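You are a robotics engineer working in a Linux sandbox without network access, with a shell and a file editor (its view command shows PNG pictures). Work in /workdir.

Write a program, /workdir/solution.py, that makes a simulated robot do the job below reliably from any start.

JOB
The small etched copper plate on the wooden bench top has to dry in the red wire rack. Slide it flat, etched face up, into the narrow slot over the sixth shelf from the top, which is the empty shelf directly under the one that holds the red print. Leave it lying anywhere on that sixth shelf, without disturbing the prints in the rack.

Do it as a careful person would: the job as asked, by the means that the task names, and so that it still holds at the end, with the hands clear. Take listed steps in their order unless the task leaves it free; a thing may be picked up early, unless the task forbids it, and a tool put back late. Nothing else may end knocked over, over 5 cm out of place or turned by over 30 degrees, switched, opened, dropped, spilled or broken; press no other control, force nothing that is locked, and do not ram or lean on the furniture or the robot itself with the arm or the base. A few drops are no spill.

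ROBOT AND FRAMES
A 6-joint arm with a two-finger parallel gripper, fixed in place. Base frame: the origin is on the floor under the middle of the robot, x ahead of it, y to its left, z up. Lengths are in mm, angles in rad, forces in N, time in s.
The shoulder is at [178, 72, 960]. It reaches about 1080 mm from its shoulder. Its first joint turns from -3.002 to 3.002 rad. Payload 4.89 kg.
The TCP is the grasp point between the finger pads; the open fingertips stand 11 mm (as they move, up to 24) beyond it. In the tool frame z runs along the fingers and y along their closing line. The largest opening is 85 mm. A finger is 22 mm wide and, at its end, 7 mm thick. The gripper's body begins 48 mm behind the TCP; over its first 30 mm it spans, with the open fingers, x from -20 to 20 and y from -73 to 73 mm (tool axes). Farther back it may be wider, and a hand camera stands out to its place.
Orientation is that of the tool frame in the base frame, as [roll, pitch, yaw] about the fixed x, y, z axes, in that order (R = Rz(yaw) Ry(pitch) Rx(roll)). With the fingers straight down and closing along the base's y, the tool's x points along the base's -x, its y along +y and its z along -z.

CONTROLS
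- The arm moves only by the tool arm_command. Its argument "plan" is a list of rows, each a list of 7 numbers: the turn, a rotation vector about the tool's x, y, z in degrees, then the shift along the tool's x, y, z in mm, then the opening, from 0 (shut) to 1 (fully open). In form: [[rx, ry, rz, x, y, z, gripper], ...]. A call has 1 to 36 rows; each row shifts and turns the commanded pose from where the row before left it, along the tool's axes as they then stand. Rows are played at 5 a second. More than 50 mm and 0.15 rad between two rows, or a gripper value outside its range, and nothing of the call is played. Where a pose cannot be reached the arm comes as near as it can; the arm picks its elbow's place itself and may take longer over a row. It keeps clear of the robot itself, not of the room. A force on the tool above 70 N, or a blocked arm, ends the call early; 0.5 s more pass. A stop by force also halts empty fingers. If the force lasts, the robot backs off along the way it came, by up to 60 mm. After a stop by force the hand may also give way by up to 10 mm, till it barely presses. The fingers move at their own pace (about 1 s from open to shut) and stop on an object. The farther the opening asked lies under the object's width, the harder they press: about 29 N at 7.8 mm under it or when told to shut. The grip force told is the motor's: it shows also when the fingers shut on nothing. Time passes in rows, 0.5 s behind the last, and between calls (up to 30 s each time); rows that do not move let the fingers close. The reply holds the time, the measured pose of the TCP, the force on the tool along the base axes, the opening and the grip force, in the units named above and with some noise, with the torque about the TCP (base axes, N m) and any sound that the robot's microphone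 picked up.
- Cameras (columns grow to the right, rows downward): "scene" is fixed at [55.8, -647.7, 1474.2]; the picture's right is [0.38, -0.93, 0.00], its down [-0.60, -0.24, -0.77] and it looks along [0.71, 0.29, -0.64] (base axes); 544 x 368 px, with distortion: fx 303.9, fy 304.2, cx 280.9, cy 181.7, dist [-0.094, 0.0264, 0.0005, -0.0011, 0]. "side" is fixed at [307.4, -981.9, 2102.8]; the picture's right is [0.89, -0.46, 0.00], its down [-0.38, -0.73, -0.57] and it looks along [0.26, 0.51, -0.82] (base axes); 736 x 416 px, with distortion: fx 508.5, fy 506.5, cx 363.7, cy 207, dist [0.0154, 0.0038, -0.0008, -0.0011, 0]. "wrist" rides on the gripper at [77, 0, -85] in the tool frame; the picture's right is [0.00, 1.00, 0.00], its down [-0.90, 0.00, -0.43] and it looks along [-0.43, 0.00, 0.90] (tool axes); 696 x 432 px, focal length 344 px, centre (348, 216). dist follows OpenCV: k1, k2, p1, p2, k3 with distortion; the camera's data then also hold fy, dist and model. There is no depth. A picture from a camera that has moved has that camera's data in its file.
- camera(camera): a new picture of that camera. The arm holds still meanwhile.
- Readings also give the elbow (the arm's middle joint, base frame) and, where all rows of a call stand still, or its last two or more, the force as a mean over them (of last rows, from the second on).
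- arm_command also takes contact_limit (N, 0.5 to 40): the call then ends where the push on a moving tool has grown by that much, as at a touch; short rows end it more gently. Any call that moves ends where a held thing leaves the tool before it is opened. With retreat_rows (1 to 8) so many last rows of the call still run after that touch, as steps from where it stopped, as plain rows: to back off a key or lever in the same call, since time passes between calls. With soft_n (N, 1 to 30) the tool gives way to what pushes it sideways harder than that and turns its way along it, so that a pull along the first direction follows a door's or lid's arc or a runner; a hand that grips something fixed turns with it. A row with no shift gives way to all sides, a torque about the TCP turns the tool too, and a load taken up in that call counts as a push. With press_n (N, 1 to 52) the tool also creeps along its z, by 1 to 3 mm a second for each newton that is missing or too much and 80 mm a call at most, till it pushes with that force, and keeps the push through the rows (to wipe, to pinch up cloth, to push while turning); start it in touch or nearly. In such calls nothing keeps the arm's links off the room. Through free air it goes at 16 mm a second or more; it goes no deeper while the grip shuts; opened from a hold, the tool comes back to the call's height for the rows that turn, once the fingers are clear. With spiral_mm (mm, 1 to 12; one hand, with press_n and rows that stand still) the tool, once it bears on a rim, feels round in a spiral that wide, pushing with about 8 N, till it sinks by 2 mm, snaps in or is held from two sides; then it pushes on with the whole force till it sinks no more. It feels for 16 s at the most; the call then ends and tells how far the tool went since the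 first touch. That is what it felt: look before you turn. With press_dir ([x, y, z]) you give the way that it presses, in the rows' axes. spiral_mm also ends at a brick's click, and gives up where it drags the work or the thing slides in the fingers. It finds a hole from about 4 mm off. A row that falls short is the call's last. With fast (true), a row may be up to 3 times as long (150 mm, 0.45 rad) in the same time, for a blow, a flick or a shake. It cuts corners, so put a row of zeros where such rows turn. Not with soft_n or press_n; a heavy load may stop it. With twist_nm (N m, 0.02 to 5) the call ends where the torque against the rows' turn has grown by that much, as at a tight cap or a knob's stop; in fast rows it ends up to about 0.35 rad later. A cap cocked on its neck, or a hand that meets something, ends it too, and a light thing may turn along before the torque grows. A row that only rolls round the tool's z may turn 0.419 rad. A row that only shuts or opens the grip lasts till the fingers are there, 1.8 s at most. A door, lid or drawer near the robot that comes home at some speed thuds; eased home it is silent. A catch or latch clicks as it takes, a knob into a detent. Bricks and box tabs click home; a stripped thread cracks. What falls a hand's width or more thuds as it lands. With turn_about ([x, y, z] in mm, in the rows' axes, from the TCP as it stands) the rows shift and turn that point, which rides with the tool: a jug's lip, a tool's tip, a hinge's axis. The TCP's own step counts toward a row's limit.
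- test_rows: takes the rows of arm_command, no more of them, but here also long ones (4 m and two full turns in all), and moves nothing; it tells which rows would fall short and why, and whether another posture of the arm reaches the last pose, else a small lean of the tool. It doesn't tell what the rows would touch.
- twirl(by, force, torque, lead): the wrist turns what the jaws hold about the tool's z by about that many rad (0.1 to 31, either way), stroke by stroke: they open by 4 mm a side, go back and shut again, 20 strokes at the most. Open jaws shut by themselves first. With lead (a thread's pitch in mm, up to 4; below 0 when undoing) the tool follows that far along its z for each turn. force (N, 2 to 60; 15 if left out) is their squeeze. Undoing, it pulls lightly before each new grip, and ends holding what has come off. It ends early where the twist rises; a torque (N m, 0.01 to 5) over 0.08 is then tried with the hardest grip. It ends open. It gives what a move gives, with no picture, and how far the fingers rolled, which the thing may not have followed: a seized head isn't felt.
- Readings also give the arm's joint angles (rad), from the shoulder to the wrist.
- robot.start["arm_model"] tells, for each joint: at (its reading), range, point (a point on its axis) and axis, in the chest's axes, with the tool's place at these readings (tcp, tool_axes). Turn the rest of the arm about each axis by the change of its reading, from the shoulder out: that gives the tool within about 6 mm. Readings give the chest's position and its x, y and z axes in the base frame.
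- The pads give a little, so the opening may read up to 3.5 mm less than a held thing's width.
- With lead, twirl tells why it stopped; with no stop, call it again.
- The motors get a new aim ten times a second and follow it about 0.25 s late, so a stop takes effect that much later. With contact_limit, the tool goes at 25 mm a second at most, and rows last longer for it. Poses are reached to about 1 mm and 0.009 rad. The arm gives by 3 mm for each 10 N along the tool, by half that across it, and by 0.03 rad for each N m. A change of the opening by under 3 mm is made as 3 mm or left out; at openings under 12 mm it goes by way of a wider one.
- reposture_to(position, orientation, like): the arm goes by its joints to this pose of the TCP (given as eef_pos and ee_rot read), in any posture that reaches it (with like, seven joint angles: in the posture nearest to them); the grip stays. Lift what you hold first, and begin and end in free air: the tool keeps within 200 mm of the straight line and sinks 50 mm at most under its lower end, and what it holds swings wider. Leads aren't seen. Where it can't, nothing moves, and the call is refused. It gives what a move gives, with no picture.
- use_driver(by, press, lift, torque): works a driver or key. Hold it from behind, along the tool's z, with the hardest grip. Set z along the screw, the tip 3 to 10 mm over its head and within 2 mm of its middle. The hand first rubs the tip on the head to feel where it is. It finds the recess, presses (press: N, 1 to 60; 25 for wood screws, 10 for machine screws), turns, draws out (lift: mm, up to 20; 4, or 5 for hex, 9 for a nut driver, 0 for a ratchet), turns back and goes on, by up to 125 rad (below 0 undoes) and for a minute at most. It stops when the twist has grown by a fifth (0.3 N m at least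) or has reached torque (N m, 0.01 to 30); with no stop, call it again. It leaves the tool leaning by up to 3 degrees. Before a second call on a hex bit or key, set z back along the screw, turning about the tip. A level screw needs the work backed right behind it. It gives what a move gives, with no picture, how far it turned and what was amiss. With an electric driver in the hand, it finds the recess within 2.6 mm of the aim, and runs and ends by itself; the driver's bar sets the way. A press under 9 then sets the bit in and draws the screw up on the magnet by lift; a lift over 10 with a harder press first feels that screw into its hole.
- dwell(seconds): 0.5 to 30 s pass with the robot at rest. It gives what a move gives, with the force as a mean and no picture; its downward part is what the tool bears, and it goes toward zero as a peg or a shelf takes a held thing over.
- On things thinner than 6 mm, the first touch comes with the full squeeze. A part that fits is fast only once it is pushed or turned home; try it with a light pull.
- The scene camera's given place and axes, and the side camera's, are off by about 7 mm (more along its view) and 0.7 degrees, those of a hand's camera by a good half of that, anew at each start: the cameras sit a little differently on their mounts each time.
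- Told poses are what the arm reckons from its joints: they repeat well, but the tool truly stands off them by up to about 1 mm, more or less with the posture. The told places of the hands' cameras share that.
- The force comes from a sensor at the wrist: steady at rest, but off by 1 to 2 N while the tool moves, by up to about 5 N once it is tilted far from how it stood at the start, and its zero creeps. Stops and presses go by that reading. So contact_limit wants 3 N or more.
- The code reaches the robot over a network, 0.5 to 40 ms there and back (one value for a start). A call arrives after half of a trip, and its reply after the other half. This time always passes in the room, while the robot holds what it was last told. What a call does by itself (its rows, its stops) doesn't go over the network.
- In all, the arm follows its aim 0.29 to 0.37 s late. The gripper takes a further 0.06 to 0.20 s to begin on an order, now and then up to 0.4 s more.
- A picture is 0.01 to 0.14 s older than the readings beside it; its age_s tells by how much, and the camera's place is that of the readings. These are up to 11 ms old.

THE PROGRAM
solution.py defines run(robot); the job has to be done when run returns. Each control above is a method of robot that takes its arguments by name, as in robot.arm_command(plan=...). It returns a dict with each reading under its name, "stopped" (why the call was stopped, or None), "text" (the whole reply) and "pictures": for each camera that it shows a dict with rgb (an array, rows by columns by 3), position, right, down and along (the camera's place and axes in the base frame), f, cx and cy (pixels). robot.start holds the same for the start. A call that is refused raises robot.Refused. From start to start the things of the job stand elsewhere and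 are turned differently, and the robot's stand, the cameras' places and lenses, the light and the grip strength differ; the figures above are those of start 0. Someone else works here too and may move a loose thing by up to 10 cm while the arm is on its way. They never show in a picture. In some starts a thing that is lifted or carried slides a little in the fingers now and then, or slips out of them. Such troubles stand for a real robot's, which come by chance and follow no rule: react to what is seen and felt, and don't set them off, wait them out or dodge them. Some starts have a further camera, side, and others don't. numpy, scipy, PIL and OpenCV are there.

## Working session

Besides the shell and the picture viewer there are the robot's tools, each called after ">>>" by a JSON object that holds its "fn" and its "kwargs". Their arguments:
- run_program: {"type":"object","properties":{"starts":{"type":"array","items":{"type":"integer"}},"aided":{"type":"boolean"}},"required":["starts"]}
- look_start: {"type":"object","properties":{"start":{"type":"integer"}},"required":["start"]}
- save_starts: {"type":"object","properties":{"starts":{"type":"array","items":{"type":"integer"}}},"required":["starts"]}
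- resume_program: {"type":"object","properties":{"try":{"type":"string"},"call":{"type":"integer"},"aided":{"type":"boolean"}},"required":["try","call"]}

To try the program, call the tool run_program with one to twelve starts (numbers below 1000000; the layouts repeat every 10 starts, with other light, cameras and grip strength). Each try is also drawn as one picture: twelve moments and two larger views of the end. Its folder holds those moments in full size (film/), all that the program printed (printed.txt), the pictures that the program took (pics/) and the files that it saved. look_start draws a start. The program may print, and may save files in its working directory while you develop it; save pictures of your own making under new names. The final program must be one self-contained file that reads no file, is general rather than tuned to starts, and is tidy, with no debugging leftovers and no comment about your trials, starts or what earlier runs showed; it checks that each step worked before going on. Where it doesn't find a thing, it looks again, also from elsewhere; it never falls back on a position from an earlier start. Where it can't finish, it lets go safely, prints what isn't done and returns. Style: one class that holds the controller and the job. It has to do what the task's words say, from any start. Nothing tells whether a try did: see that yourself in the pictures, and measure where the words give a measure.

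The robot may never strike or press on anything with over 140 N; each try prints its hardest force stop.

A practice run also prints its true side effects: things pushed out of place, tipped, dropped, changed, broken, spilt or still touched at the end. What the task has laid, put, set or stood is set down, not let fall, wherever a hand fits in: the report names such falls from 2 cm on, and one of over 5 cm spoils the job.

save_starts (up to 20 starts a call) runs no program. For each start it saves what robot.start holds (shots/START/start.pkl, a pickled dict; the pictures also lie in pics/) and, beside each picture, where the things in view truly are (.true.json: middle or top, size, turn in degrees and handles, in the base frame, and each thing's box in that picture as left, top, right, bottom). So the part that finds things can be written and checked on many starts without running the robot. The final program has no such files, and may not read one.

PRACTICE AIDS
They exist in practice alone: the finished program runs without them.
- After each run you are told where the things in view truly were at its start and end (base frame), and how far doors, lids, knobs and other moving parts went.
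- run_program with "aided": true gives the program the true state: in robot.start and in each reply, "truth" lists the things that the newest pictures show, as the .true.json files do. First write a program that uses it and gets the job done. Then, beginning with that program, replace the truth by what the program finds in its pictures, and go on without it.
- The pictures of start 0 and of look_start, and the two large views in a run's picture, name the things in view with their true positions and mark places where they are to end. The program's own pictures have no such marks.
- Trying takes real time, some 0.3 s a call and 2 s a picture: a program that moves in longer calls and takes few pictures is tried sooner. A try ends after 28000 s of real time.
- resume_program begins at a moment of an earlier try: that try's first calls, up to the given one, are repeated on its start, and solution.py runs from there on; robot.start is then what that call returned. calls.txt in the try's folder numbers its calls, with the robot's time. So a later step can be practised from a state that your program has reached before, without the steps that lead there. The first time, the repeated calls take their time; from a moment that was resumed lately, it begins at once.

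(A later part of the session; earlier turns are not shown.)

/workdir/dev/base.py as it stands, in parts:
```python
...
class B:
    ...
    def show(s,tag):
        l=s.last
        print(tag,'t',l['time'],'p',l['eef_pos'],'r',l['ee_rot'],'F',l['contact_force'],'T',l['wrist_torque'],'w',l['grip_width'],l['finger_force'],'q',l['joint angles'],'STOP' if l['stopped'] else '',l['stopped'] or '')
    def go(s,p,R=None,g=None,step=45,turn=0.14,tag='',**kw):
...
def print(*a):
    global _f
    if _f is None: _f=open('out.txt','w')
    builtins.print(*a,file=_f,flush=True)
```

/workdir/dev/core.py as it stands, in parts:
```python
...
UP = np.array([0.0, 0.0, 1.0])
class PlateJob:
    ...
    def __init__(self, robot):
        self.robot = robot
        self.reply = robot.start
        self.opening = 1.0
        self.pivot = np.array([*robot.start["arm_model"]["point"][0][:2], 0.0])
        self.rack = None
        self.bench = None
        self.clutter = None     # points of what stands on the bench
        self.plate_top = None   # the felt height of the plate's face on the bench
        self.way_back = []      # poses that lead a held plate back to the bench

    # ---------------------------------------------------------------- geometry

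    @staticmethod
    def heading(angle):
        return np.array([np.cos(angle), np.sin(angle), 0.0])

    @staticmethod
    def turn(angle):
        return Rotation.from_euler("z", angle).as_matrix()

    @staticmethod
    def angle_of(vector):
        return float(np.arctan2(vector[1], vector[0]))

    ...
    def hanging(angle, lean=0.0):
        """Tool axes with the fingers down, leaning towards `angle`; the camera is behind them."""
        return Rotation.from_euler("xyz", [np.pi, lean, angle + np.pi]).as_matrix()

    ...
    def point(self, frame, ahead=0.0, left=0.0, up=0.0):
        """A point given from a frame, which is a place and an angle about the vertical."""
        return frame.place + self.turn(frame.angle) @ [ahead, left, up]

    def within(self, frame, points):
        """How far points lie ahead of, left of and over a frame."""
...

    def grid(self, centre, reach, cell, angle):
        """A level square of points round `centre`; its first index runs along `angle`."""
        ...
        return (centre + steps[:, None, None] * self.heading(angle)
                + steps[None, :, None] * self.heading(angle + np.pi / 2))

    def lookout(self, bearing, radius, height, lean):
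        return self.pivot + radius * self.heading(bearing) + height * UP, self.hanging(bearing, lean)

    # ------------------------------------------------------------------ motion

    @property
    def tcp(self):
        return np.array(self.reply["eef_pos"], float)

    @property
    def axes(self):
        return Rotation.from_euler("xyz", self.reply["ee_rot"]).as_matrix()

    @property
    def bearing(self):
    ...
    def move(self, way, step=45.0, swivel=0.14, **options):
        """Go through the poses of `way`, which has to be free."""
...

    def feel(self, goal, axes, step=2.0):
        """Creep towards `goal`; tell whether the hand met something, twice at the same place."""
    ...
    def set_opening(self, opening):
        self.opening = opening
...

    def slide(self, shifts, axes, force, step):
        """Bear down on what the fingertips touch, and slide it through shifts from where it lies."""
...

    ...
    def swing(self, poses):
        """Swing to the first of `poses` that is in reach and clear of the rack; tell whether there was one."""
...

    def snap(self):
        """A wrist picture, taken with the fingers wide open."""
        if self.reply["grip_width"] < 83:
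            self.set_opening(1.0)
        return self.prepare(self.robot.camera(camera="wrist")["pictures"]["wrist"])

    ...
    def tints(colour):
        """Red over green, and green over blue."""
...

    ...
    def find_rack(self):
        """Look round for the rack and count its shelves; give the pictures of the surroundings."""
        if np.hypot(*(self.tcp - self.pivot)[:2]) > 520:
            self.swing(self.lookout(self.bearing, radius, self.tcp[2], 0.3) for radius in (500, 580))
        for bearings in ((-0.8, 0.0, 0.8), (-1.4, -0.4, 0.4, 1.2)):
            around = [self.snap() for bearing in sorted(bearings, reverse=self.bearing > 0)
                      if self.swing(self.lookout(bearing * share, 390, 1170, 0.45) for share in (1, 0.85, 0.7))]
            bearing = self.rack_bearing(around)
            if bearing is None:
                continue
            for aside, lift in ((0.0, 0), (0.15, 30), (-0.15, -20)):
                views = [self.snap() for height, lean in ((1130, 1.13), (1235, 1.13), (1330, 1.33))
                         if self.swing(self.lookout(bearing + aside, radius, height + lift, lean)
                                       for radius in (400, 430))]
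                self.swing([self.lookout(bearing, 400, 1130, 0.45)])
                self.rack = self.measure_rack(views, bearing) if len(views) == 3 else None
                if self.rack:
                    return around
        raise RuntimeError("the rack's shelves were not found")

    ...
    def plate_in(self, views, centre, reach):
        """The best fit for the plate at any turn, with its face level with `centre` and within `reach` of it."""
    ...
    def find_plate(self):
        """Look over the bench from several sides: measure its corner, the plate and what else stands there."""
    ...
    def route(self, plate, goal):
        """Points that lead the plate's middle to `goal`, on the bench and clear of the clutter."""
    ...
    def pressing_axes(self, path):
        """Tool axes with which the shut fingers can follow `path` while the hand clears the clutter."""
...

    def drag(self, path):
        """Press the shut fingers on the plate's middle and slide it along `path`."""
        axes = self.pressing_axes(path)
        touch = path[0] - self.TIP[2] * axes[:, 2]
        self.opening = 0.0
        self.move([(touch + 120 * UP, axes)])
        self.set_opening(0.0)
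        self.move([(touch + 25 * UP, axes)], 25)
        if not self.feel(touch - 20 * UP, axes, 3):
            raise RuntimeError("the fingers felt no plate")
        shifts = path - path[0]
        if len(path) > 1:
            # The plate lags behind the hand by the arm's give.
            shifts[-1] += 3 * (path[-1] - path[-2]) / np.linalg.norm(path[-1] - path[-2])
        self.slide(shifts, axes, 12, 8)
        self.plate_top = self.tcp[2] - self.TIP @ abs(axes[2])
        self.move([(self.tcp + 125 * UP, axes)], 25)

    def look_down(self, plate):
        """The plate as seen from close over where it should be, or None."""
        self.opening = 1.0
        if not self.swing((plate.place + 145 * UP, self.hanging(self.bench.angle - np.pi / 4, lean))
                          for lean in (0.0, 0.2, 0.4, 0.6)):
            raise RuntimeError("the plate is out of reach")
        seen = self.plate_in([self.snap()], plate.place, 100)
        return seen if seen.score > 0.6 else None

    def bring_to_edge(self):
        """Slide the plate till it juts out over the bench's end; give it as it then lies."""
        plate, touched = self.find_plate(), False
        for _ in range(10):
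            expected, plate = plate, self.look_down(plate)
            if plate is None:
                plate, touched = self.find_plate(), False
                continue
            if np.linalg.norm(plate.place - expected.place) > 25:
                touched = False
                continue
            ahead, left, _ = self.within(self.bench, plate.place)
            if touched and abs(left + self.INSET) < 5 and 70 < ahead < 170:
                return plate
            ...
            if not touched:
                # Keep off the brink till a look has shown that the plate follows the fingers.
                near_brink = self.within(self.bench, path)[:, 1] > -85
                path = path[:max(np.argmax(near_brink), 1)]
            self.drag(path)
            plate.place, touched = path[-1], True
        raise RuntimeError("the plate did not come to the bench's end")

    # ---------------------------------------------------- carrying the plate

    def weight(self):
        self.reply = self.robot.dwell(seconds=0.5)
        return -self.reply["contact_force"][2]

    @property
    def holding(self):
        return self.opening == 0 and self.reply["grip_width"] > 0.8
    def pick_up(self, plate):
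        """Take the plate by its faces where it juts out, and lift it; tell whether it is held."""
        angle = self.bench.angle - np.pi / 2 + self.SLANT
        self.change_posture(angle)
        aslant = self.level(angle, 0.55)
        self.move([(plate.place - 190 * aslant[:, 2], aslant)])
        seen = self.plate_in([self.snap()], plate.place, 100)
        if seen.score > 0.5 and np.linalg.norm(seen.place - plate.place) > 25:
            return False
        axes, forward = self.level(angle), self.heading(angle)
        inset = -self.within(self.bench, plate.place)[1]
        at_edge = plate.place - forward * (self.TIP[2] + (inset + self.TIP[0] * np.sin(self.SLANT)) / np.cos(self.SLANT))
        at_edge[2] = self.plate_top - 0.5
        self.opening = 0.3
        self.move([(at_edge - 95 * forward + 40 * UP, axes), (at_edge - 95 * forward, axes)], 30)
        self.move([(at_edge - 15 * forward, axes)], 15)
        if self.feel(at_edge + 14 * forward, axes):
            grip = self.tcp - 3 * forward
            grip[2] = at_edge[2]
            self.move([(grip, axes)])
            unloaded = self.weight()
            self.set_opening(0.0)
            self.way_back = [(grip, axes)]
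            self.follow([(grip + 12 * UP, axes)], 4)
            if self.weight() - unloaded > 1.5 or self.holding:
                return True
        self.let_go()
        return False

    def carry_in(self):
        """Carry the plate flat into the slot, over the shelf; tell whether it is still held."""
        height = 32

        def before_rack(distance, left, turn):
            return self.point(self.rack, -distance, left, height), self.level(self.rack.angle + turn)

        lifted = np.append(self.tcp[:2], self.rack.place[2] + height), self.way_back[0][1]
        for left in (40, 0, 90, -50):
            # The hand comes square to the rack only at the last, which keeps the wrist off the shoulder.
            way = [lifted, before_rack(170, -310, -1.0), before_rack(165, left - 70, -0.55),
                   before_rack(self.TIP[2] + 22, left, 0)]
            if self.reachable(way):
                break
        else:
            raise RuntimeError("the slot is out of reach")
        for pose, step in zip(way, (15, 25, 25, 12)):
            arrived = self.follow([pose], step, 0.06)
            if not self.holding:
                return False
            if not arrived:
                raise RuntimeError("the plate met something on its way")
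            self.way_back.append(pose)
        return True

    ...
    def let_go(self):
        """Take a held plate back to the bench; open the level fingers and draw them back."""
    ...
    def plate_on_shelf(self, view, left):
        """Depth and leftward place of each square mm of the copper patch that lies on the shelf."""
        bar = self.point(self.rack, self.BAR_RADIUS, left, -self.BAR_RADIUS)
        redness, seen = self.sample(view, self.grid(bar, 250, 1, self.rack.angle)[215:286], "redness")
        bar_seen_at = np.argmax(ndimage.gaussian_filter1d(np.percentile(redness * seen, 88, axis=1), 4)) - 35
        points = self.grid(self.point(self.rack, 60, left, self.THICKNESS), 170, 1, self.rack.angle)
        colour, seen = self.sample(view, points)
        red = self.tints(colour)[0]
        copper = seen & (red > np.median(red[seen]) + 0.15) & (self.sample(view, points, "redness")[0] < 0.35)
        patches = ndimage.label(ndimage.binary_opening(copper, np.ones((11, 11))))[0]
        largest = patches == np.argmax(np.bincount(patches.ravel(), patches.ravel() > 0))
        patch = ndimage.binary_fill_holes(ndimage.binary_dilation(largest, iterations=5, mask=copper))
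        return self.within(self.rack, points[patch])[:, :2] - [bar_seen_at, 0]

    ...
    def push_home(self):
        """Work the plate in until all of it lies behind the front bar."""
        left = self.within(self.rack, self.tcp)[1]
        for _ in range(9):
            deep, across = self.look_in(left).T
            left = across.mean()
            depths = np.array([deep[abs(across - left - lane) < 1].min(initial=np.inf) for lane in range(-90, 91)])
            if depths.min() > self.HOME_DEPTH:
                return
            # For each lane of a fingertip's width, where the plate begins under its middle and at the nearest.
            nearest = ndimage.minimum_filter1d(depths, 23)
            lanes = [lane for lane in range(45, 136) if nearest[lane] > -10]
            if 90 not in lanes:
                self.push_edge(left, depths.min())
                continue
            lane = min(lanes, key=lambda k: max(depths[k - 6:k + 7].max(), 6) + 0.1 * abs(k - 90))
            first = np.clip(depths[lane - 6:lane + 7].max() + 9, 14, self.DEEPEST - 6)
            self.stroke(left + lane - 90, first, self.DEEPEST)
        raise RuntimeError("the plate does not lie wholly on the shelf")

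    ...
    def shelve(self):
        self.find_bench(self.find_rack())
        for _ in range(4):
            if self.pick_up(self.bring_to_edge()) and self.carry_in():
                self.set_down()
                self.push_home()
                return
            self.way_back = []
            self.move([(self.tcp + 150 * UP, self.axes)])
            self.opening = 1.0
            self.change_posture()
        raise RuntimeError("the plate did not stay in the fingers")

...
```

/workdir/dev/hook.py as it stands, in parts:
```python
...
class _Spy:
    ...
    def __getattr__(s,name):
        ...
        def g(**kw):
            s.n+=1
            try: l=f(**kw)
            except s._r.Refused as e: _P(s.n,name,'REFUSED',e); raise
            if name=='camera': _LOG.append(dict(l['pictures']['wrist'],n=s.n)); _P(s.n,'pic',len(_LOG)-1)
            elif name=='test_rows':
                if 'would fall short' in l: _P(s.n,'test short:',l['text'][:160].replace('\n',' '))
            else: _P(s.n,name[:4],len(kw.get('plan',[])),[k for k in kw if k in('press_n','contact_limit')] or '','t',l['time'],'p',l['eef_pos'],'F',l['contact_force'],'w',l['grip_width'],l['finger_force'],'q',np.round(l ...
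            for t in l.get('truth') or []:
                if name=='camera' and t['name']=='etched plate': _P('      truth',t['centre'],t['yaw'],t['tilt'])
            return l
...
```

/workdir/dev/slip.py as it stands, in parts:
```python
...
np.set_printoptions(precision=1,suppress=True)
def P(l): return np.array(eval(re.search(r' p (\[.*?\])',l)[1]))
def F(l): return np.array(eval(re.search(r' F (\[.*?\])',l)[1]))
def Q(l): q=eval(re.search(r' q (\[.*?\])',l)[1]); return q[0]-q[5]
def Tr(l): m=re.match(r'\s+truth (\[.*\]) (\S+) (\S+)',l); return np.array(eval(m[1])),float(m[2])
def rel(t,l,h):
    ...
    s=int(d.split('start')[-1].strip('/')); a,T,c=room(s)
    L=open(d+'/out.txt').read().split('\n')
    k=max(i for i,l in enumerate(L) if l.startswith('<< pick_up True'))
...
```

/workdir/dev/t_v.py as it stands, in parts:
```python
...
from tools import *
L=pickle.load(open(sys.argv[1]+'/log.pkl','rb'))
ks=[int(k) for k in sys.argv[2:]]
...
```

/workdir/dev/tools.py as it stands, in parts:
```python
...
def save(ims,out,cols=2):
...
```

View /workdir/dev/pics/v.png

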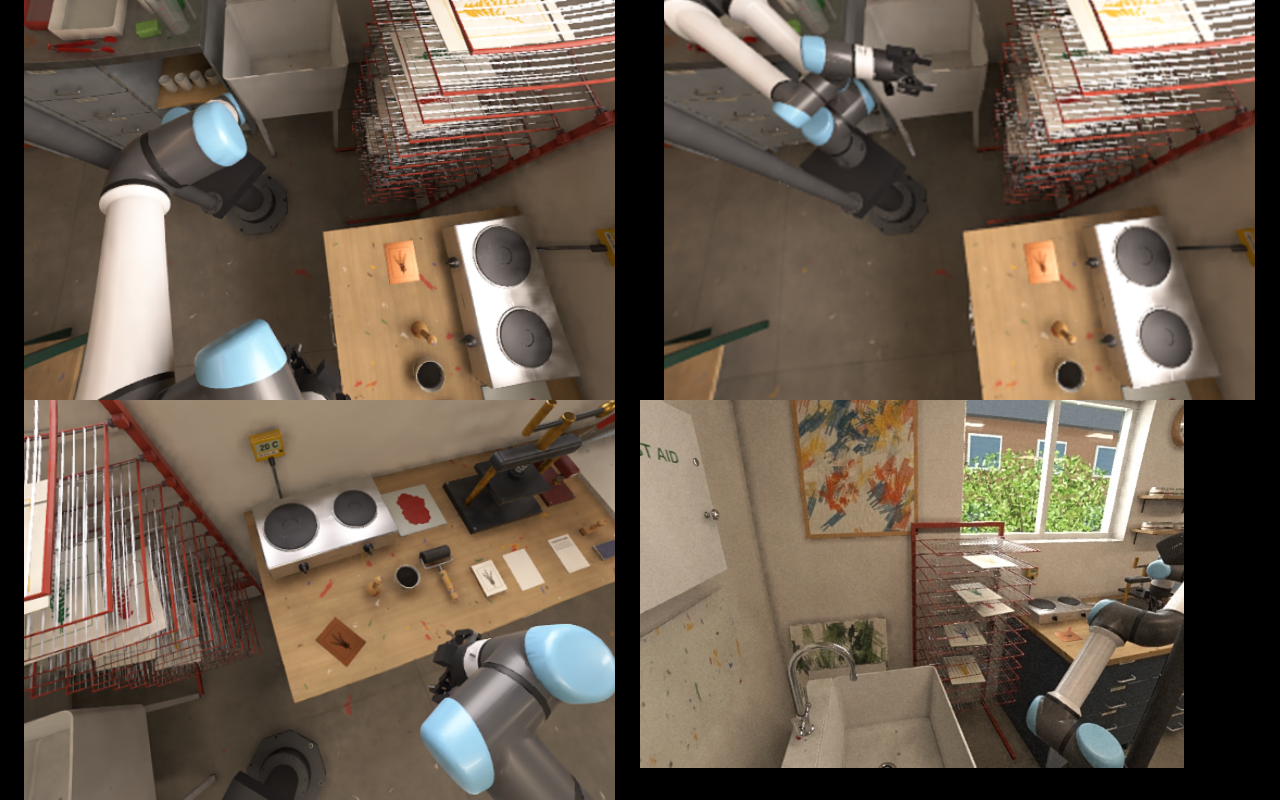

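```bash
cd /workdir; cp dev/core.py dev/core_v2.py; python3 - <<'EOF'
s=open('dev/core.py').read()
def rep(a,b):
    global s
    assert s.count(a)==1,(s.count(a),a)
    s=s.replace(a,b)
def block(a,b,new):
    global s
    i=s.index(a); j=s.index(b,i); s=s[:i]+new+s[j:]
rep("""            self.swing(self.lookout(self.bearing, radius, self.tcp[2], 0.3) for radius in (500, 580))""",
"""            bearing = np.clip(self.bearing, -1.4, 1.4)
            self.swing(self.lookout(bearing, radius, self.tcp[2], 0.3) for radius in (500, 580))""")
block("    def snap(self):","    @staticmethod\n    def tints",'''    def snap(self, wide=True):
        """A wrist picture, taken with the fingers wide open unless they are at work."""
        if wide and self.reply["grip_width"] < 83:
            self.set_opening(1.0)
        return self.prepare(self.robot.camera(camera="wrist")["pictures"]["wrist"], wide)

    def prepare(self, picture, wide=True):
        """A picture with its logarithmic colours, its redness and the mask of what open fingers leave free."""
        view = dict(picture)
        view["axes"] = np.array([view["right"], view["down"], view["along"]], float)
        view["colour"] = np.log(cv2.GaussianBlur(view["rgb"].astype(np.float32), (0, 0), 0.7) + 8)
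        red, yellow = self.tints(view["colour"])
        view["redness"] = red - np.maximum(yellow, 0)
        view["free"] = np.ones(red.shape, np.uint8)
        if wide:
            fingers = [self.FINGER_OUTLINE * [side, 1] * view["f"] + [view["cx"], view["cy"]] for side in (1, -1)]
            cv2.fillPoly(view["free"], np.int32(fingers), 0)
        return view

''')
block("    def drag(self, path):","    # ---------------------------------------------------- carrying",'''    def drag(self, path):
        """Press the shut fingers on the plate's middle and slide it along `path`; tell whether it was there."""
        axes = self.pressing_axes(path)
        touch = path[0] - self.TIP[2] * axes[:, 2]
        self.opening = 0.0
        self.move([(touch + 120 * UP, axes)])
        self.set_opening(0.0)
        self.move([(touch + 25 * UP, axes)], 25)
        if not self.feel(touch - 20 * UP, axes, 3):
            raise RuntimeError("the fingers felt no plate")
        height = self.tcp[2] - self.TIP @ abs(axes[2])
        seen = self.plate_in([self.snap(wide=False)], np.append(path[0][:2], height), 20)
        there = seen.score > 0.45 and np.linalg.norm((seen.place - path[0])[:2]) < 25
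        if there:
            shifts = path - path[0]
            # The plate lags behind the hand by the arm's give.
            shifts[-1] += 3 * self.heading(self.angle_of(path[-1] - path[-2]))
            self.slide(shifts, axes, 12, 8)
            self.plate_top = self.tcp[2] - self.TIP @ abs(axes[2])
        self.move([(self.tcp + 125 * UP, axes)], 25)
        return there

    def look_down(self, place):
        """The plate as seen from close over the place where it should be, or None."""
        self.opening = 1.0
        leaning = [self.hanging(self.bench.angle - np.pi / 4, lean) for lean in (0.0, 0.2, 0.4, 0.6)]
        if not self.swing((place + 145 * axes[:, 2] / axes[2, 2], axes) for axes in leaning):
            raise RuntimeError("the plate is out of reach")
        seen = self.plate_in([self.snap()], place, 100)
        return seen if seen.score > 0.6 else None

    def bring_to_edge(self):
        """Slide the plate till it juts out over the bench's end; give it as it then lies."""
        expected = self.find_plate().place
        for _ in range(12):
            plate = self.look_down(expected)
            if plate is None or np.linalg.norm(plate.place - expected) > 25:
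                expected = (plate or self.find_plate()).place
                continue
            ahead, left, _ = self.within(self.bench, plate.place)
            if self.plate_top and abs(left + self.INSET) < 5 and 70 < ahead < 170:
                return plate
            path = self.route(plate, self.point(self.bench, np.clip(ahead, 90, 150), -self.INSET, self.THICKNESS))
            expected = path[-1] if self.drag(path) else plate.place
        raise RuntimeError("the plate did not come to the bench's end")

''')
block("    def weight(self):","    @property\n    def holding","")
rep("""            unloaded = self.weight()
""","")
rep("if self.weight() - unloaded > 1.5 or self.holding:","if self.holding:")
rep("""            if not self.holding:
                return False
            if not arrived:""","""            if not self.holding:
                self.let_go()
                return False
            if not arrived:""")
rep("points = self.grid(self.point(self.rack, 60, left, self.THICKNESS), 170, 1, self.rack.angle)","points = self.grid(self.point(self.rack, 60, left), 170, 1, self.rack.angle)")
rep("if nearest[lane] > -10]","if nearest[lane] > -20]")
rep("            self.way_back = []\n            self.move([(self.tcp + 150","            self.move([(self.tcp + 150")
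open('dev/core.py','w').write(s)
h=open('dev/hook.py').read()
h=h.replace("'w',l['grip_width']","'T',l['wrist_torque'],'w',l['grip_width']")
open('dev/hook.py','w').write(h)
EOF
cat dev/core.py dev/hook.py > solution.py; python3 -c "import ast;ast.parse(open('solution.py').read())"
```

```text
(no output)
```

>>> {"fn": "run_program", "kwargs": {"starts": [61,62,63,64,65,66,67,68,69,70], "aided": true}}

```text
start 61: the program ran to its end; ended at 151 s after 118 calls; force stops 0; side effects: none; picture: runs/016_start61/film.png
truly, at the start (base frame, mm): etched plate middle [609.0, -605.0, 881.0], turned 96.0 degrees
truly, at the end (base frame, mm): etched plate middle [743.0, 117.0, 980.0], turned 177.0 degrees; drying rack sixth leaf top top [870.0, 70.0, 979.0], turned -90.0 degrees; mounted print middle [830.0, -7.0, 1065.0], turned -83.0 degrees; mounted print middle [830.0, 72.0, 1150.0], turned -87.0 degrees; mounted print middle [830.0, 121.0, 895.0], turned -96.0 degrees; drying rack fifth leaf middle [878.0, 70.0, 1060.0], turned to -0.0 degrees (shut 0.0, open 40.0); drying rack sixth leaf middle [878.0, 70.0, 975.0], turned to -0.0 degrees (shut 0.0, open 40.0); drying rack fourth leaf middle [878.0, 70.0, 1145.0], turned to -0.0 degrees (shut 0.0, open 40.0); drying rack seventh leaf middle [878.0, 70.0, 890.0], turned to -0.0 degrees (shut 0.0, open 40.0); drying rack third leaf middle [878.0, 70.0, 1230.0], turned to -0.0 degrees (shut 0.0, open 40.0); mounted print middle [830.0, 3.0, 1320.0], turned -88.0 degrees; drying rack eighth leaf middle [878.0, 70.0, 805.0], turned to -0.0 degrees (shut 0.0, open 40.0); drying rack second leaf middle [878.0, 70.0, 1315.0], turned to -0.0 degrees (shut 0.0, open 40.0)
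truly, parts that move: drying rack fourth leaf turns from 0 (shut) to 40 (open) degrees: -0 at the start, -0 to -0 on the way, -0 at the end; drying rack third leaf turns from 0 (shut) to 40 (open) degrees: -0 at the start, -0 to -0 on the way, -0 at the end; drying rack fifth leaf turns from 0 (shut) to 40 (open) degrees: -0 at the start, -0 to -0 on the way, -0 at the end; drying rack sixth leaf turns from 0 (shut) to 40 (open) degrees: -0 at the start, -0 to -0 on the way, -0 at the end; drying rack second leaf turns from 0 (shut) to 40 (open) degrees: -0 at the start, -0 to -0 on the way, -0 at the end; drying rack first leaf turns from 0 (shut) to 40 (open) degrees: -0 at the start, -0 to -0 on the way, -0 at the end; left hot plate heat dial turns from 210 (shut) to 0 (open) degrees: 210 at the start, 210 to 210 on the way, 210 at the end; right hot plate heat dial turns from 210 (shut) to 0 (open) degrees: 210 at the start, 210 to 210 on the way, 210 at the end
The plate lies on the sixth shelf.

start 62: the program ran to its end; ended at 186 s after 150 calls; force stops 0; side effects: none; picture: runs/016_start62/film.png
truly, at the start (base frame, mm): etched plate middle [172.0, -853.0, 881.0], turned -46.0 degrees; drying rack sixth leaf top top [700.0, -601.0, 979.0], turned -135.0 degrees; ink dauber middle [35.0, -1011.0, 934.0], turned -135.0 degrees; black ink pot middle [-49.0, -1096.0, 900.0], turned -135.0 degrees
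truly, at the end (base frame, mm): etched plate middle [662.0, -498.0, 980.0], turned 37.0 degrees; drying rack sixth leaf top top [700.0, -601.0, 979.0], turned -135.0 degrees; mounted print middle [618.0, -627.0, 1065.0], turned -128.0 degrees; mounted print middle [673.0, -571.0, 1150.0], turned -132.0 degrees; mounted print middle [708.0, -537.0, 895.0], turned -141.0 degrees; drying rack fifth leaf middle [706.0, -607.0, 1060.0], turned to -0.0 degrees (shut 0.0, open 40.0); drying rack sixth leaf middle [706.0, -607.0, 975.0], turned to -0.0 degrees (shut 0.0, open 40.0); drying rack fourth leaf middle [706.0, -607.0, 1145.0], turned to -0.0 degrees (shut 0.0, open 40.0); drying rack seventh leaf middle [706.0, -607.0, 890.0], turned to -0.0 degrees (shut 0.0, open 40.0); drying rack third leaf middle [706.0, -607.0, 1230.0], turned to -0.0 degrees (shut 0.0, open 40.0); mounted print middle [625.0, -620.0, 1320.0], turned -133.0 degrees; drying rack eighth leaf middle [706.0, -607.0, 805.0], turned to -0.0 degrees (shut 0.0, open 40.0); drying rack second leaf middle [706.0, -607.0, 1315.0], turned to -0.0 degrees (shut 0.0, open 40.0)
truly, parts that move: left hot plate heat dial turns from 210 (shut) to 0 (open) degrees: 210 at the start, 210 to 210 on the way, 210 at the end; right hot plate heat dial turns from 210 (shut) to 0 (open) degrees: 210 at the start, 210 to 210 on the way, 210 at the end; print bench proofs drawer slides from 0 (shut) to 466 (open) mm: 0 at the start, 0 to 0 on the way, 0 at the end; print bench mount card drawer slides from 0 (shut) to 466 (open) mm: 0 at the start, 0 to 0 on the way, 0 at the end; drying rack third leaf turns from 0 (shut) to 40 (open) degrees: -0 at the start, -0 to -0 on the way, -0 at the end; drying rack fourth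 leaf turns from 0 (shut) to 40 (open) degrees: -0 at the start, -0 to -0 on the way, -0 at the end; drying rack second leaf turns from 0 (shut) to 40 (open) degrees: -0 at the start, -0 to -0 on the way, -0 at the end; drying rack fifth leaf turns from 0 (shut) to 40 (open) degrees: -0 at the start, -0 to -0 on the way, -0 at the end
The plate lies on the sixth shelf.

start 63: the program ran to its end; ended at 193 s after 190 calls; force stops 0; side effects: none; picture: runs/016_start63/film.png
truly, at the start (base frame, mm): etched plate middle [789.0, -148.0, 881.0], turned -173.0 degrees
truly, at the end (base frame, mm): etched plate middle [789.0, -149.0, 881.0], turned -173.0 degrees; ink dauber middle [949.0, -44.0, 934.0], turned -45.0 degrees; black ink pot middle [1034.0, -129.0, 900.0], turned -45.0 degrees; left hot plate heat dial middle [939.0, 154.0, 923.0], turned to 210.0 degrees (shut 210.0, open 0.0); right hot plate heat dial middle [1102.0, -8.0, 923.0], turned to 210.0 degrees (shut 210.0, open 0.0); brayer middle [1143.0, -287.0, 893.0], turned -45.0 degrees; print bench proofs drawer middle [1012.0, -52.0, 711.0], slid to 0.0 (shut 0.0, open 466.0); brayer roller middle [1202.0, -226.0, 902.0], turned to -0.5 degrees (shut 0.0, open 360.0)
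truly, parts that move: drying rack fourth leaf turns from 0 (shut) to 40 (open) degrees: -0 at the start, -0 to -0 on the way, -0 at the end; drying rack third leaf turns from 0 (shut) to 40 (open) degrees: -0 at the start, -0 to -0 on the way, -0 at the end; drying rack fifth leaf turns from 0 (shut) to 40 (open) degrees: -0 at the start, -0 to -0 on the way, -0 at the end; drying rack second leaf turns from 0 (shut) to 40 (open) degrees: -0 at the start, -0 to -0 on the way, -0 at the end; drying rack sixth leaf turns from 0 (shut) to 40 (open) degrees: -0 at the start, -0 to -0 on the way, -0 at the end; drying rack first leaf turns from 0 (shut) to 40 (open) degrees: -0 at the start, -0 to -0 on the way, -0 at the end; left hot plate heat dial turns from 210 (shut) to 0 (open) degrees: 210 at the start, 210 to 210 on the way, 210 at the end; right hot plate heat dial turns from 210 (shut) to 0 (open) degrees: 210 at the start, 210 to 210 on the way, 210 at the end
Not done: the plate did not come to the bench's end.

start 64: the program ran to its end; ended at 179 s after 135 calls; force stops 0; side effects: none; picture: runs/016_start64/film.png
truly, at the start (base frame, mm): etched plate middle [524.0, -688.0, 881.0], turned -173.0 degrees; mounted print middle [830.0, 72.0, 1150.0], turned -87.0 degrees; mounted print middle [830.0, 4.0, 1320.0], turned -88.0 degrees; mounted print middle [830.0, -6.0, 1065.0], turned -83.0 degrees; drying rack third leaf middle [878.0, 70.0, 1230.0], turned to -0.0 degrees (shut 0.0, open 40.0); drying rack fourth leaf middle [878.0, 70.0, 1145.0], turned to -0.0 degrees (shut 0.0, open 40.0)
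truly, at the end (base frame, mm): etched plate middle [759.0, 115.0, 980.0], turned -98.0 degrees; drying rack sixth leaf top top [870.0, 70.0, 979.0], turned -90.0 degrees; mounted print middle [830.0, -6.0, 1065.0], turned -83.0 degrees; mounted print middle [830.0, 72.0, 1150.0], turned -87.0 degrees; mounted print middle [830.0, 121.0, 895.0], turned -96.0 degrees; drying rack fifth leaf middle [878.0, 70.0, 1060.0], turned to -0.0 degrees (shut 0.0, open 40.0); drying rack sixth leaf middle [878.0, 70.0, 975.0], turned to -0.0 degrees (shut 0.0, open 40.0); drying rack fourth leaf middle [878.0, 70.0, 1145.0], turned to -0.0 degrees (shut 0.0, open 40.0); drying rack seventh leaf middle [878.0, 70.0, 890.0], turned to -0.0 degrees (shut 0.0, open 40.0); drying rack third leaf middle [878.0, 70.0, 1230.0], turned to -0.0 degrees (shut 0.0, open 40.0); mounted print middle [830.0, 4.0, 1320.0], turned -88.0 degrees; drying rack eighth leaf middle [878.0, 70.0, 805.0], turned to -0.0 degrees (shut 0.0, open 40.0); drying rack second leaf middle [878.0, 70.0, 1315.0], turned to -0.0 degrees (shut 0.0, open 40.0)
truly, parts that move: drying rack third leaf turns from 0 (shut) to 40 (open) degrees: -0 at the start, -0 to -0 on the way, -0 at the end; drying rack fourth leaf turns from 0 (shut) to 40 (open) degrees: -0 at the start, -0 to -0 on the way, -0 at the end; drying rack fifth leaf turns from 0 (shut) to 40 (open) degrees: -0 at the start, -0 to -0 on the way, -0 at the end; drying rack sixth leaf turns from 0 (shut) to 40 (open) degrees: -0 at the start, -0 to -0 on the way, -0 at the end; drying rack second leaf turns from 0 (shut) to 40 (open) degrees: -0 at the start, -0 to -0 on the way, -0 at the end; drying rack first leaf turns from 0 (shut) to 40 (open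) degrees: -0 at the start, -0 to -0 on the way, -0 at the end; left hot plate heat dial turns from 210 (shut) to 0 (open) degrees: 210 at the start, 210 to 210 on the way, 210 at the end; right hot plate heat dial turns from 210 (shut) to 0 (open) degrees: 210 at the start, 210 to 210 on the way, 210 at the end
The plate lies on the sixth shelf.

start 65: the program ran to its end; ended at 193 s after 170 calls; force stops 0; side effects: none; picture: runs/016_start65/film.png
truly, at the start (base frame, mm): etched plate middle [566.0, -555.0, 881.0], turned -118.0 degrees; mounted print middle [830.0, 22.0, 1150.0], turned -87.0 degrees; mounted print middle [830.0, -46.0, 1320.0], turned -88.0 degrees; mounted print middle [830.0, -56.0, 1065.0], turned -83.0 degrees; drying rack third leaf middle [878.0, 20.0, 1230.0], turned to -0.0 degrees (shut 0.0, open 40.0); drying rack second leaf middle [878.0, 20.0, 1315.0], turned to -0.0 degrees (shut 0.0, open 40.0); drying rack fourth leaf middle [878.0, 20.0, 1145.0], turned to -0.0 degrees (shut 0.0, open 40.0); drying rack first leaf middle [878.0, 20.0, 1400.0], turned to -0.0 degrees (shut 0.0, open 40.0); drying rack fifth leaf middle [878.0, 20.0, 1060.0], turned to -0.0 degrees (shut 0.0, open 40.0)
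truly, at the end (base frame, mm): etched plate middle [628.0, -591.0, 881.0], turned -117.0 degrees; ink dauber middle [600.0, -670.0, 934.0], turned -90.0 degrees; left hot plate heat dial middle [824.0, -555.0, 923.0], turned to 210.0 degrees (shut 210.0, open 0.0); black ink pot middle [600.0, -790.0, 900.0], turned -90.0 degrees; right hot plate heat dial middle [824.0, -785.0, 923.0], turned to 210.0 degrees (shut 210.0, open 0.0); hot plate middle [965.0, -670.0, 922.0], turned -90.0 degrees; print bench proofs drawer middle [730.0, -752.0, 711.0], slid to 0.0 (shut 0.0, open 466.0); brayer middle [656.0, -1010.0, 893.0], turned -90.0 degrees
truly, parts that move: drying rack third leaf turns from 0 (shut) to 40 (open) degrees: -0 at the start, -0 to -0 on the way, -0 at the end; drying rack second leaf turns from 0 (shut) to 40 (open) degrees: -0 at the start, -0 to -0 on the way, -0 at the end; drying rack fourth leaf turns from 0 (shut) to 40 (open) degrees: -0 at the start, -0 to -0 on the way, -0 at the end; drying rack first leaf turns from 0 (shut) to 40 (open) degrees: -0 at the start, -0 to -0 on the way, -0 at the end; drying rack fifth leaf turns from 0 (shut) to 40 (open) degrees: -0 at the start, -0 to -0 on the way, -0 at the end; drying rack sixth leaf turns from 0 (shut) to 40 (open) degrees: -0 at the start, -0 to -0 on the way, -0 at the end; left hot plate heat dial turns from 210 (shut) to 0 (open) degrees: 210 at the start, 210 to 210 on the way, 210 at the end; right hot plate heat dial turns from 210 (shut) to 0 (open) degrees: 210 at the start, 210 to 210 on the way, 210 at the end
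Not done: the plate did not come to the bench's end.

start 66: the program ran to its end; ended at 186 s after 183 calls; force stops 0; side effects: none; picture: runs/016_start66/film.png
truly, at the start (base frame, mm): etched plate middle [49.0, -747.0, 881.0], turned -103.0 degrees
truly, at the end (base frame, mm): etched plate middle [49.0, -748.0, 881.0], turned -103.0 degrees; ink dauber middle [25.0, -950.0, 934.0], turned -135.0 degrees; left hot plate heat dial middle [260.0, -904.0, 923.0], turned to 210.0 degrees (shut 210.0, open 0.0); black ink pot middle [-60.0, -1035.0, 900.0], turned -135.0 degrees; right hot plate heat dial middle [98.0, -1067.0, 923.0], turned to 210.0 degrees (shut 210.0, open 0.0); print bench proofs drawer middle [54.0, -977.0, 711.0], slid to 0.0 (shut 0.0, open 466.0); hot plate middle [279.0, -1085.0, 922.0], turned -135.0 degrees; brayer middle [-181.0, -1107.0, 893.0], turned -135.0 degrees
truly, parts that move: drying rack fourth leaf turns from 0 (shut) to 40 (open) degrees: -0 at the start, -0 to -0 on the way, -0 at the end; drying rack fifth leaf turns from 0 (shut) to 40 (open) degrees: -0 at the start, -0 to -0 on the way, -0 at the end; drying rack third leaf turns from 0 (shut) to 40 (open) degrees: -0 at the start, -0 to -0 on the way, -0 at the end; drying rack second leaf turns from 0 (shut) to 40 (open) degrees: -0 at the start, -0 to -0 on the way, -0 at the end; drying rack first leaf turns from 0 (shut) to 40 (open) degrees: -0 at the start, -0 to -0 on the way, -0 at the end; left hot plate heat dial turns from 210 (shut) to 0 (open) degrees: 210 at the start, 210 to 210 on the way, 210 at the end; right hot plate heat dial turns from 210 (shut) to 0 (open) degrees: 210 at the start, 210 to 210 on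 the way, 210 at the end; print bench proofs drawer slides from 0 (shut) to 466 (open) mm: 0 at the start, 0 to 0 on the way, 0 at the end
Not done: the plate did not come to the bench's end.

start 67: the program ran to its end; ended at 220 s after 189 calls; force stops 0; side effects: none; picture: runs/016_start67/film.png
truly, at the start (base frame, mm): etched plate middle [708.0, -597.0, 881.0], turned 179.0 degrees; drying rack sixth leaf top top [870.0, 70.0, 979.0], turned -90.0 degrees; ink dauber middle [571.0, -620.0, 934.0], turned -90.0 degrees
truly, at the end (base frame, mm): etched plate middle [768.0, 111.0, 980.0], turned -107.0 degrees; drying rack sixth leaf top top [870.0, 70.0, 979.0], turned -90.0 degrees; mounted print middle [830.0, -6.0, 1065.0], turned -83.0 degrees; mounted print middle [830.0, 72.0, 1150.0], turned -87.0 degrees; mounted print middle [830.0, 121.0, 895.0], turned -96.0 degrees; drying rack fifth leaf middle [878.0, 70.0, 1060.0], turned to -0.0 degrees (shut 0.0, open 40.0); drying rack sixth leaf middle [878.0, 70.0, 975.0], turned to -0.0 degrees (shut 0.0, open 40.0); drying rack fourth leaf middle [878.0, 70.0, 1145.0], turned to -0.0 degrees (shut 0.0, open 40.0); drying rack seventh leaf middle [878.0, 70.0, 890.0], turned to -0.0 degrees (shut 0.0, open 40.0); drying rack third leaf middle [878.0, 70.0, 1230.0], turned to -0.0 degrees (shut 0.0, open 40.0); mounted print middle [830.0, 4.0, 1320.0], turned -88.0 degrees; drying rack eighth leaf middle [878.0, 70.0, 805.0], turned to -0.0 degrees (shut 0.0, open 40.0); drying rack second leaf middle [878.0, 70.0, 1315.0], turned to -0.0 degrees (shut 0.0, open 40.0)
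truly, parts that move: drying rack fourth leaf turns from 0 (shut) to 40 (open) degrees: -0 at the start, -0 to -0 on the way, -0 at the end; drying rack third leaf turns from 0 (shut) to 40 (open) degrees: -0 at the start, -0 to -0 on the way, -0 at the end; drying rack fifth leaf turns from 0 (shut) to 40 (open) degrees: -0 at the start, -0 to -0 on the way, -0 at the end; drying rack sixth leaf turns from 0 (shut) to 40 (open) degrees: -0 at the start, -0 to -0 on the way, -0 at the end; drying rack second leaf turns from 0 (shut) to 40 (open) degrees: -0 at the start, -0 to -0 on the way, -0 at the end; drying rack first leaf turns from 0 (shut) to 40 (open) degrees: -0 at the start, -0 to -0 on the way, -0 at the end; left hot plate heat dial turns from 210 (shut) to 0 (open) degrees: 210 at the start, 210 to 210 on the way, 210 at the end; right hot plate heat dial turns from 210 (shut) to 0 (open) degrees: 210 at the start, 210 to 210 on the way, 210 at the end
The plate lies on the sixth shelf.

start 68: the program ran to its end; ended at 154 s after 113 calls; force stops 0; side effects: none; picture: runs/016_start68/film.png
truly, at the start (base frame, mm): etched plate middle [10.0, -847.0, 881.0], turned -133.0 degrees
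truly, at the end (base frame, mm): etched plate middle [649.0, -495.0, 980.0], turned -60.0 degrees; drying rack sixth leaf top top [700.0, -601.0, 979.0], turned -135.0 degrees; mounted print middle [617.0, -627.0, 1065.0], turned -128.0 degrees; mounted print middle [673.0, -572.0, 1150.0], turned -132.0 degrees; mounted print middle [708.0, -537.0, 895.0], turned -141.0 degrees; drying rack fifth leaf middle [706.0, -607.0, 1060.0], turned to -0.0 degrees (shut 0.0, open 40.0); drying rack sixth leaf middle [706.0, -607.0, 975.0], turned to -0.0 degrees (shut 0.0, open 40.0); drying rack fourth leaf middle [706.0, -607.0, 1145.0], turned to -0.0 degrees (shut 0.0, open 40.0); drying rack seventh leaf middle [706.0, -607.0, 890.0], turned to -0.0 degrees (shut 0.0, open 40.0); drying rack third leaf middle [706.0, -607.0, 1230.0], turned to -0.0 degrees (shut 0.0, open 40.0); mounted print middle [624.0, -620.0, 1320.0], turned -133.0 degrees; drying rack eighth leaf middle [706.0, -607.0, 805.0], turned to -0.0 degrees (shut 0.0, open 40.0); drying rack second leaf middle [706.0, -607.0, 1315.0], turned to -0.0 degrees (shut 0.0, open 40.0)
truly, parts that move: left hot plate heat dial turns from 210 (shut) to 0 (open) degrees: 210 at the start, 210 to 210 on the way, 210 at the end; right hot plate heat dial turns from 210 (shut) to 0 (open) degrees: 210 at the start, 210 to 210 on the way, 210 at the end; print bench proofs drawer slides from 0 (shut) to 466 (open) mm: 0 at the start, 0 to 0 on the way, 0 at the end; brayer roller turns from 0 (shut) to 360 (open) degrees: -0.5 at the start, -0.5 to -0.5 on the way, -0.5 at the end; print bench mount card drawer slides from 0 (shut) to 466 (open) mm: 0 at the start, 0 to 0 on the way, 0 at the end; drying rack third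 leaf turns from 0 (shut) to 40 (open) degrees: -0 at the start, -0 to -0 on the way, -0 at the end; drying rack fourth leaf turns from 0 (shut) to 40 (open) degrees: -0 at the start, -0 to -0 on the way, -0 at the end; drying rack second leaf turns from 0 (shut) to 40 (open) degrees: -0 at the start, -0 to -0 on the way, -0 at the end
The plate lies on the sixth shelf.

start 69: the program ran to its end; ended at 146 s after 118 calls; force stops 0; side effects: none; picture: runs/016_start69/film.png
truly, at the start (base frame, mm): etched plate middle [622.0, -414.0, 881.0], turned -168.0 degrees
truly, at the end (base frame, mm): etched plate middle [760.0, 112.0, 980.0], turned -92.0 degrees; drying rack sixth leaf top top [870.0, 70.0, 979.0], turned -90.0 degrees; mounted print middle [830.0, -6.0, 1065.0], turned -83.0 degrees; mounted print middle [830.0, 72.0, 1150.0], turned -87.0 degrees; mounted print middle [830.0, 121.0, 895.0], turned -96.0 degrees; drying rack fifth leaf middle [878.0, 70.0, 1060.0], turned to -0.0 degrees (shut 0.0, open 40.0); drying rack sixth leaf middle [878.0, 70.0, 975.0], turned to -0.0 degrees (shut 0.0, open 40.0); drying rack fourth leaf middle [878.0, 70.0, 1145.0], turned to -0.0 degrees (shut 0.0, open 40.0); drying rack seventh leaf middle [878.0, 70.0, 890.0], turned to -0.0 degrees (shut 0.0, open 40.0); drying rack third leaf middle [878.0, 70.0, 1230.0], turned to -0.0 degrees (shut 0.0, open 40.0); mounted print middle [830.0, 4.0, 1320.0], turned -88.0 degrees; drying rack eighth leaf middle [878.0, 70.0, 805.0], turned to -0.0 degrees (shut 0.0, open 40.0); drying rack second leaf middle [878.0, 70.0, 1315.0], turned to -0.0 degrees (shut 0.0, open 40.0)
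truly, parts that move: drying rack fourth leaf turns from 0 (shut) to 40 (open) degrees: -0 at the start, -0 to -0 on the way, -0 at the end; drying rack third leaf turns from 0 (shut) to 40 (open) degrees: -0 at the start, -0 to -0 on the way, -0 at the end; drying rack fifth leaf turns from 0 (shut) to 40 (open) degrees: -0 at the start, -0 to -0 on the way, -0 at the end; drying rack sixth leaf turns from 0 (shut) to 40 (open) degrees: -0 at the start, -0 to -0 on the way, -0 at the end; drying rack second leaf turns from 0 (shut) to 40 (open) degrees: -0 at the start, -0 to -0 on the way, -0 at the end; drying rack first leaf turns from 0 (shut) to 40 (open) degrees: -0 at the start, -0 to -0 on the way, -0 at the end; left hot plate heat dial turns from 210 (shut) to 0 (open) degrees: 210 at the start, 210 to 210 on the way, 210 at the end; right hot plate heat dial turns from 210 (shut) to 0 (open) degrees: 210 at the start, 210 to 210 on the way, 210 at the end
The plate lies on the sixth shelf.

start 70: the program ran to its end; ended at 157 s after 117 calls; force stops 0; side effects: none; picture: runs/016_start70/film.png
truly, at the start (base frame, mm): etched plate middle [517.0, -641.0, 881.0], turned 64.0 degrees; drying rack sixth leaf top top [870.0, 20.0, 979.0], turned -90.0 degrees; mounted print middle [830.0, 22.0, 1150.0], turned -87.0 degrees; mounted print middle [830.0, -46.0, 1320.0], turned -88.0 degrees; drying rack third leaf middle [878.0, 20.0, 1230.0], turned to -0.0 degrees (shut 0.0, open 40.0); drying rack second leaf middle [878.0, 20.0, 1315.0], turned to -0.0 degrees (shut 0.0, open 40.0); drying rack fourth leaf middle [878.0, 20.0, 1145.0], turned to -0.0 degrees (shut 0.0, open 40.0); mounted print middle [830.0, -56.0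, 1065.0], turned -83.0 degrees; drying rack first leaf middle [878.0, 20.0, 1400.0], turned to -0.0 degrees (shut 0.0, open 40.0)
truly, at the end (base frame, mm): etched plate middle [770.0, 53.0, 980.0], turned 148.0 degrees; drying rack sixth leaf top top [870.0, 20.0, 979.0], turned -90.0 degrees; mounted print middle [830.0, -56.0, 1065.0], turned -83.0 degrees; mounted print middle [830.0, 22.0, 1150.0], turned -87.0 degrees; mounted print middle [830.0, 71.0, 895.0], turned -96.0 degrees; drying rack fifth leaf middle [878.0, 20.0, 1060.0], turned to -0.0 degrees (shut 0.0, open 40.0); drying rack sixth leaf middle [878.0, 20.0, 975.0], turned to -0.0 degrees (shut 0.0, open 40.0); drying rack fourth leaf middle [878.0, 20.0, 1145.0], turned to -0.0 degrees (shut 0.0, open 40.0); drying rack seventh leaf middle [878.0, 20.0, 890.0], turned to -0.0 degrees (shut 0.0, open 40.0); drying rack third leaf middle [878.0, 20.0, 1230.0], turned to -0.0 degrees (shut 0.0, open 40.0); mounted print middle [830.0, -46.0, 1320.0], turned -88.0 degrees; drying rack eighth leaf middle [878.0, 20.0, 805.0], turned to -0.0 degrees (shut 0.0, open 40.0); drying rack second leaf middle [878.0, 20.0, 1315.0], turned to -0.0 degrees (shut 0.0, open 40.0)
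truly, parts that move: drying rack third leaf turns from 0 (shut) to 40 (open) degrees: -0 at the start, -0 to -0 on the way, -0 at the end; drying rack second leaf turns from 0 (shut) to 40 (open) degrees: -0 at the start, -0 to -0 on the way, -0 at the end; drying rack fourth leaf turns from 0 (shut) to 40 (open) degrees: -0 at the start, -0 to -0 on the way, -0 at the end; drying rack first leaf turns from 0 (shut) to 40 (open) degrees: -0 at the start, -0 to -0 on the way, -0 at the end; drying rack fifth leaf turns from 0 (shut) to 40 (open) degrees: -0 at the start, -0 to -0 on the way, -0 at the end; drying rack sixth leaf turns from 0 (shut) to 40 (open) degrees: -0 at the start, -0 to -0 on the way, -0 at the end; left hot plate heat dial turns from 210 (shut) to 0 (open) degrees: 210 at the start, 210 to 210 on the way, 210 at the end; right hot plate heat dial turns from 210 (shut) to 0 (open) degrees: 210 at the start, 210 to 210 on the way, 210 at the end
The plate lies on the sixth shelf.
```

```bash
cd /workdir; cat > dev/touch.py <<'EOF'
import sys,re,pickle,numpy as np
sys.path.insert(0,'/workdir/dev')
from tools import *
ims=[]
for d in sys.argv[1:]:
    L=open(d+'/out.txt').read().split('\n'); P=pickle.load(open(d+'/log.pkl','rb')); ind=False; n=0
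    for i,l in enumerate(L):
        if l.startswith('>> drag'): ind=True
        if ind and ' pic ' in l:
            k=int(l.split()[-1]); ind=False; n+=1
            m=re.match(r'\s+truth (\[.*\])',L[i+1]); r=next(x for x in L[i:] if x.startswith('<< plate_in'))
            res=next(x for x in L[i:] if x.startswith('<< drag'))
            if n<=3: print(d[-2:],k,re.search(r' p (\[.*?\])',L[i-1])[1],m[1] if m else None,r[11:].replace("'",""),res[8:])
            if n==1 or (n==2 and d[-2:]=='65'): ims.append(cv2.resize(P[k]['rgb'],None,fx=.5,fy=.5,interpolation=cv2.INTER_AREA))
save(ims,'/workdir/dev/pics/v.png',4)
EOF
python3 dev/touch.py runs/016_*
```

```text
61 12 [605.5, -605.3, 906.8] [576.0, -668.0, 881.0]  {score: 0.526, place: [575.956, -659.959, 882.8], angle: 1.725} False
61 15 [572.3, -670.3, 906.6] [576.0, -668.0, 881.0]  {score: 0.524, place: [569.064, -663.901, 882.6], angle: 1.74} True
62 12 [175.5, -853.5, 903.8] [172.0, -763.0, 881.0]  {score: 0.31, place: [221.358, -839.986, 879.8], angle: 0.285} False
62 19 [176.5, -762.6, 906.8] [172.0, -763.0, 881.0]  {score: 0.71, place: [175.39, -759.378, 882.8], angle: 2.385} True
63 12 [792.3, -154.0, 906.7] [789.0, -149.0, 881.0]  {score: 0.367, place: [792.504, -156.579, 882.7], angle: 0.105} False
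63 14 [792.4, -153.9, 906.7] [789.0, -149.0, 881.0]  {score: 0.349, place: [791.404, -155.69, 882.7], angle: 0.105} False
63 16 [792.8, -153.7, 906.7] [789.0, -149.0, 881.0]  {score: 0.346, place: [789.196, -153.21, 882.7], angle: 0.03} False
64 12 [525.5, -686.1, 906.3] [528.0, -626.0, 881.0]  {score: 0.377, place: [533.579, -640.426, 882.3], angle: 0.075} False
64 15 [529.2, -623.4, 906.3] [528.0, -626.0, 881.0]  {score: 0.524, place: [529.614, -625.746, 882.3], angle: 0.105} True
64 17 [528.1, -373.1, 906.6] [528.0, -375.0, 881.0]  {score: 0.633, place: [529.807, -374.709, 882.6], angle: 0.09} True
65 12 [568.4, -555.3, 905.9] [628.0, -591.0, 881.0]  {score: 0.225, place: [605.775, -584.023, 881.9], angle: 3.03} False
65 15 [629.2, -591.3, 906.1] [628.0, -591.0, 881.0]  {score: 0.388, place: [628.457, -586.218, 882.1], angle: 1.17} False
65 17 [629.9, -591.0, 906.0] [628.0, -591.0, 881.0]  {score: 0.393, place: [624.975, -601.137, 882.0], angle: 1.065} False
66 12 [47.3, -751.0, 907.0] [49.0, -747.0, 881.0]  {score: 0.446, place: [45.134, -747.542, 883.0], angle: 1.275} False
66 14 [47.5, -751.2, 906.7] [49.0, -747.0, 881.0]  {score: 0.432, place: [45.187, -746.976, 882.7], angle: 1.275} False
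66 16 [47.9, -750.3, 907.0] [49.0, -747.0, 881.0]  {score: 0.417, place: [45.441, -746.528, 883.0], angle: 1.275} False
67 12 [700.7, -593.2, 908.6] [708.0, -597.0, 881.0]  {score: 0.444, place: [703.389, -599.145, 882.893], angle: 3.165} False
67 14 [702.7, -593.3, 908.4] [708.0, -597.0, 881.0]  {score: 0.435, place: [704.888, -599.042, 882.693], angle: 3.165} False
67 16 [702.9, -593.8, 908.5] [708.0, -597.0, 881.0]  {score: 0.37, place: [707.876, -597.082, 882.793], angle: 3.09} False
68 12 [8.2, -847.4, 906.1] [10.0, -847.0, 881.0]  {score: 0.727, place: [8.52, -846.488, 882.1], angle: 0.795} True
69 12 [630.1, -417.8, 904.7] [535.0, -419.0, 881.0]  {score: 0.32, place: [595.101, -443.267, 880.7], angle: 1.215} False
69 15 [542.4, -424.2, 907.7] [535.0, -419.0, 881.0]  {score: 0.756, place: [540.808, -421.218, 883.7], angle: 0.195} True
70 12 [517.0, -645.2, 907.7] [517.0, -641.0, 881.0]  {score: 0.493, place: [515.429, -641.744, 883.7], angle: 1.17} True
```

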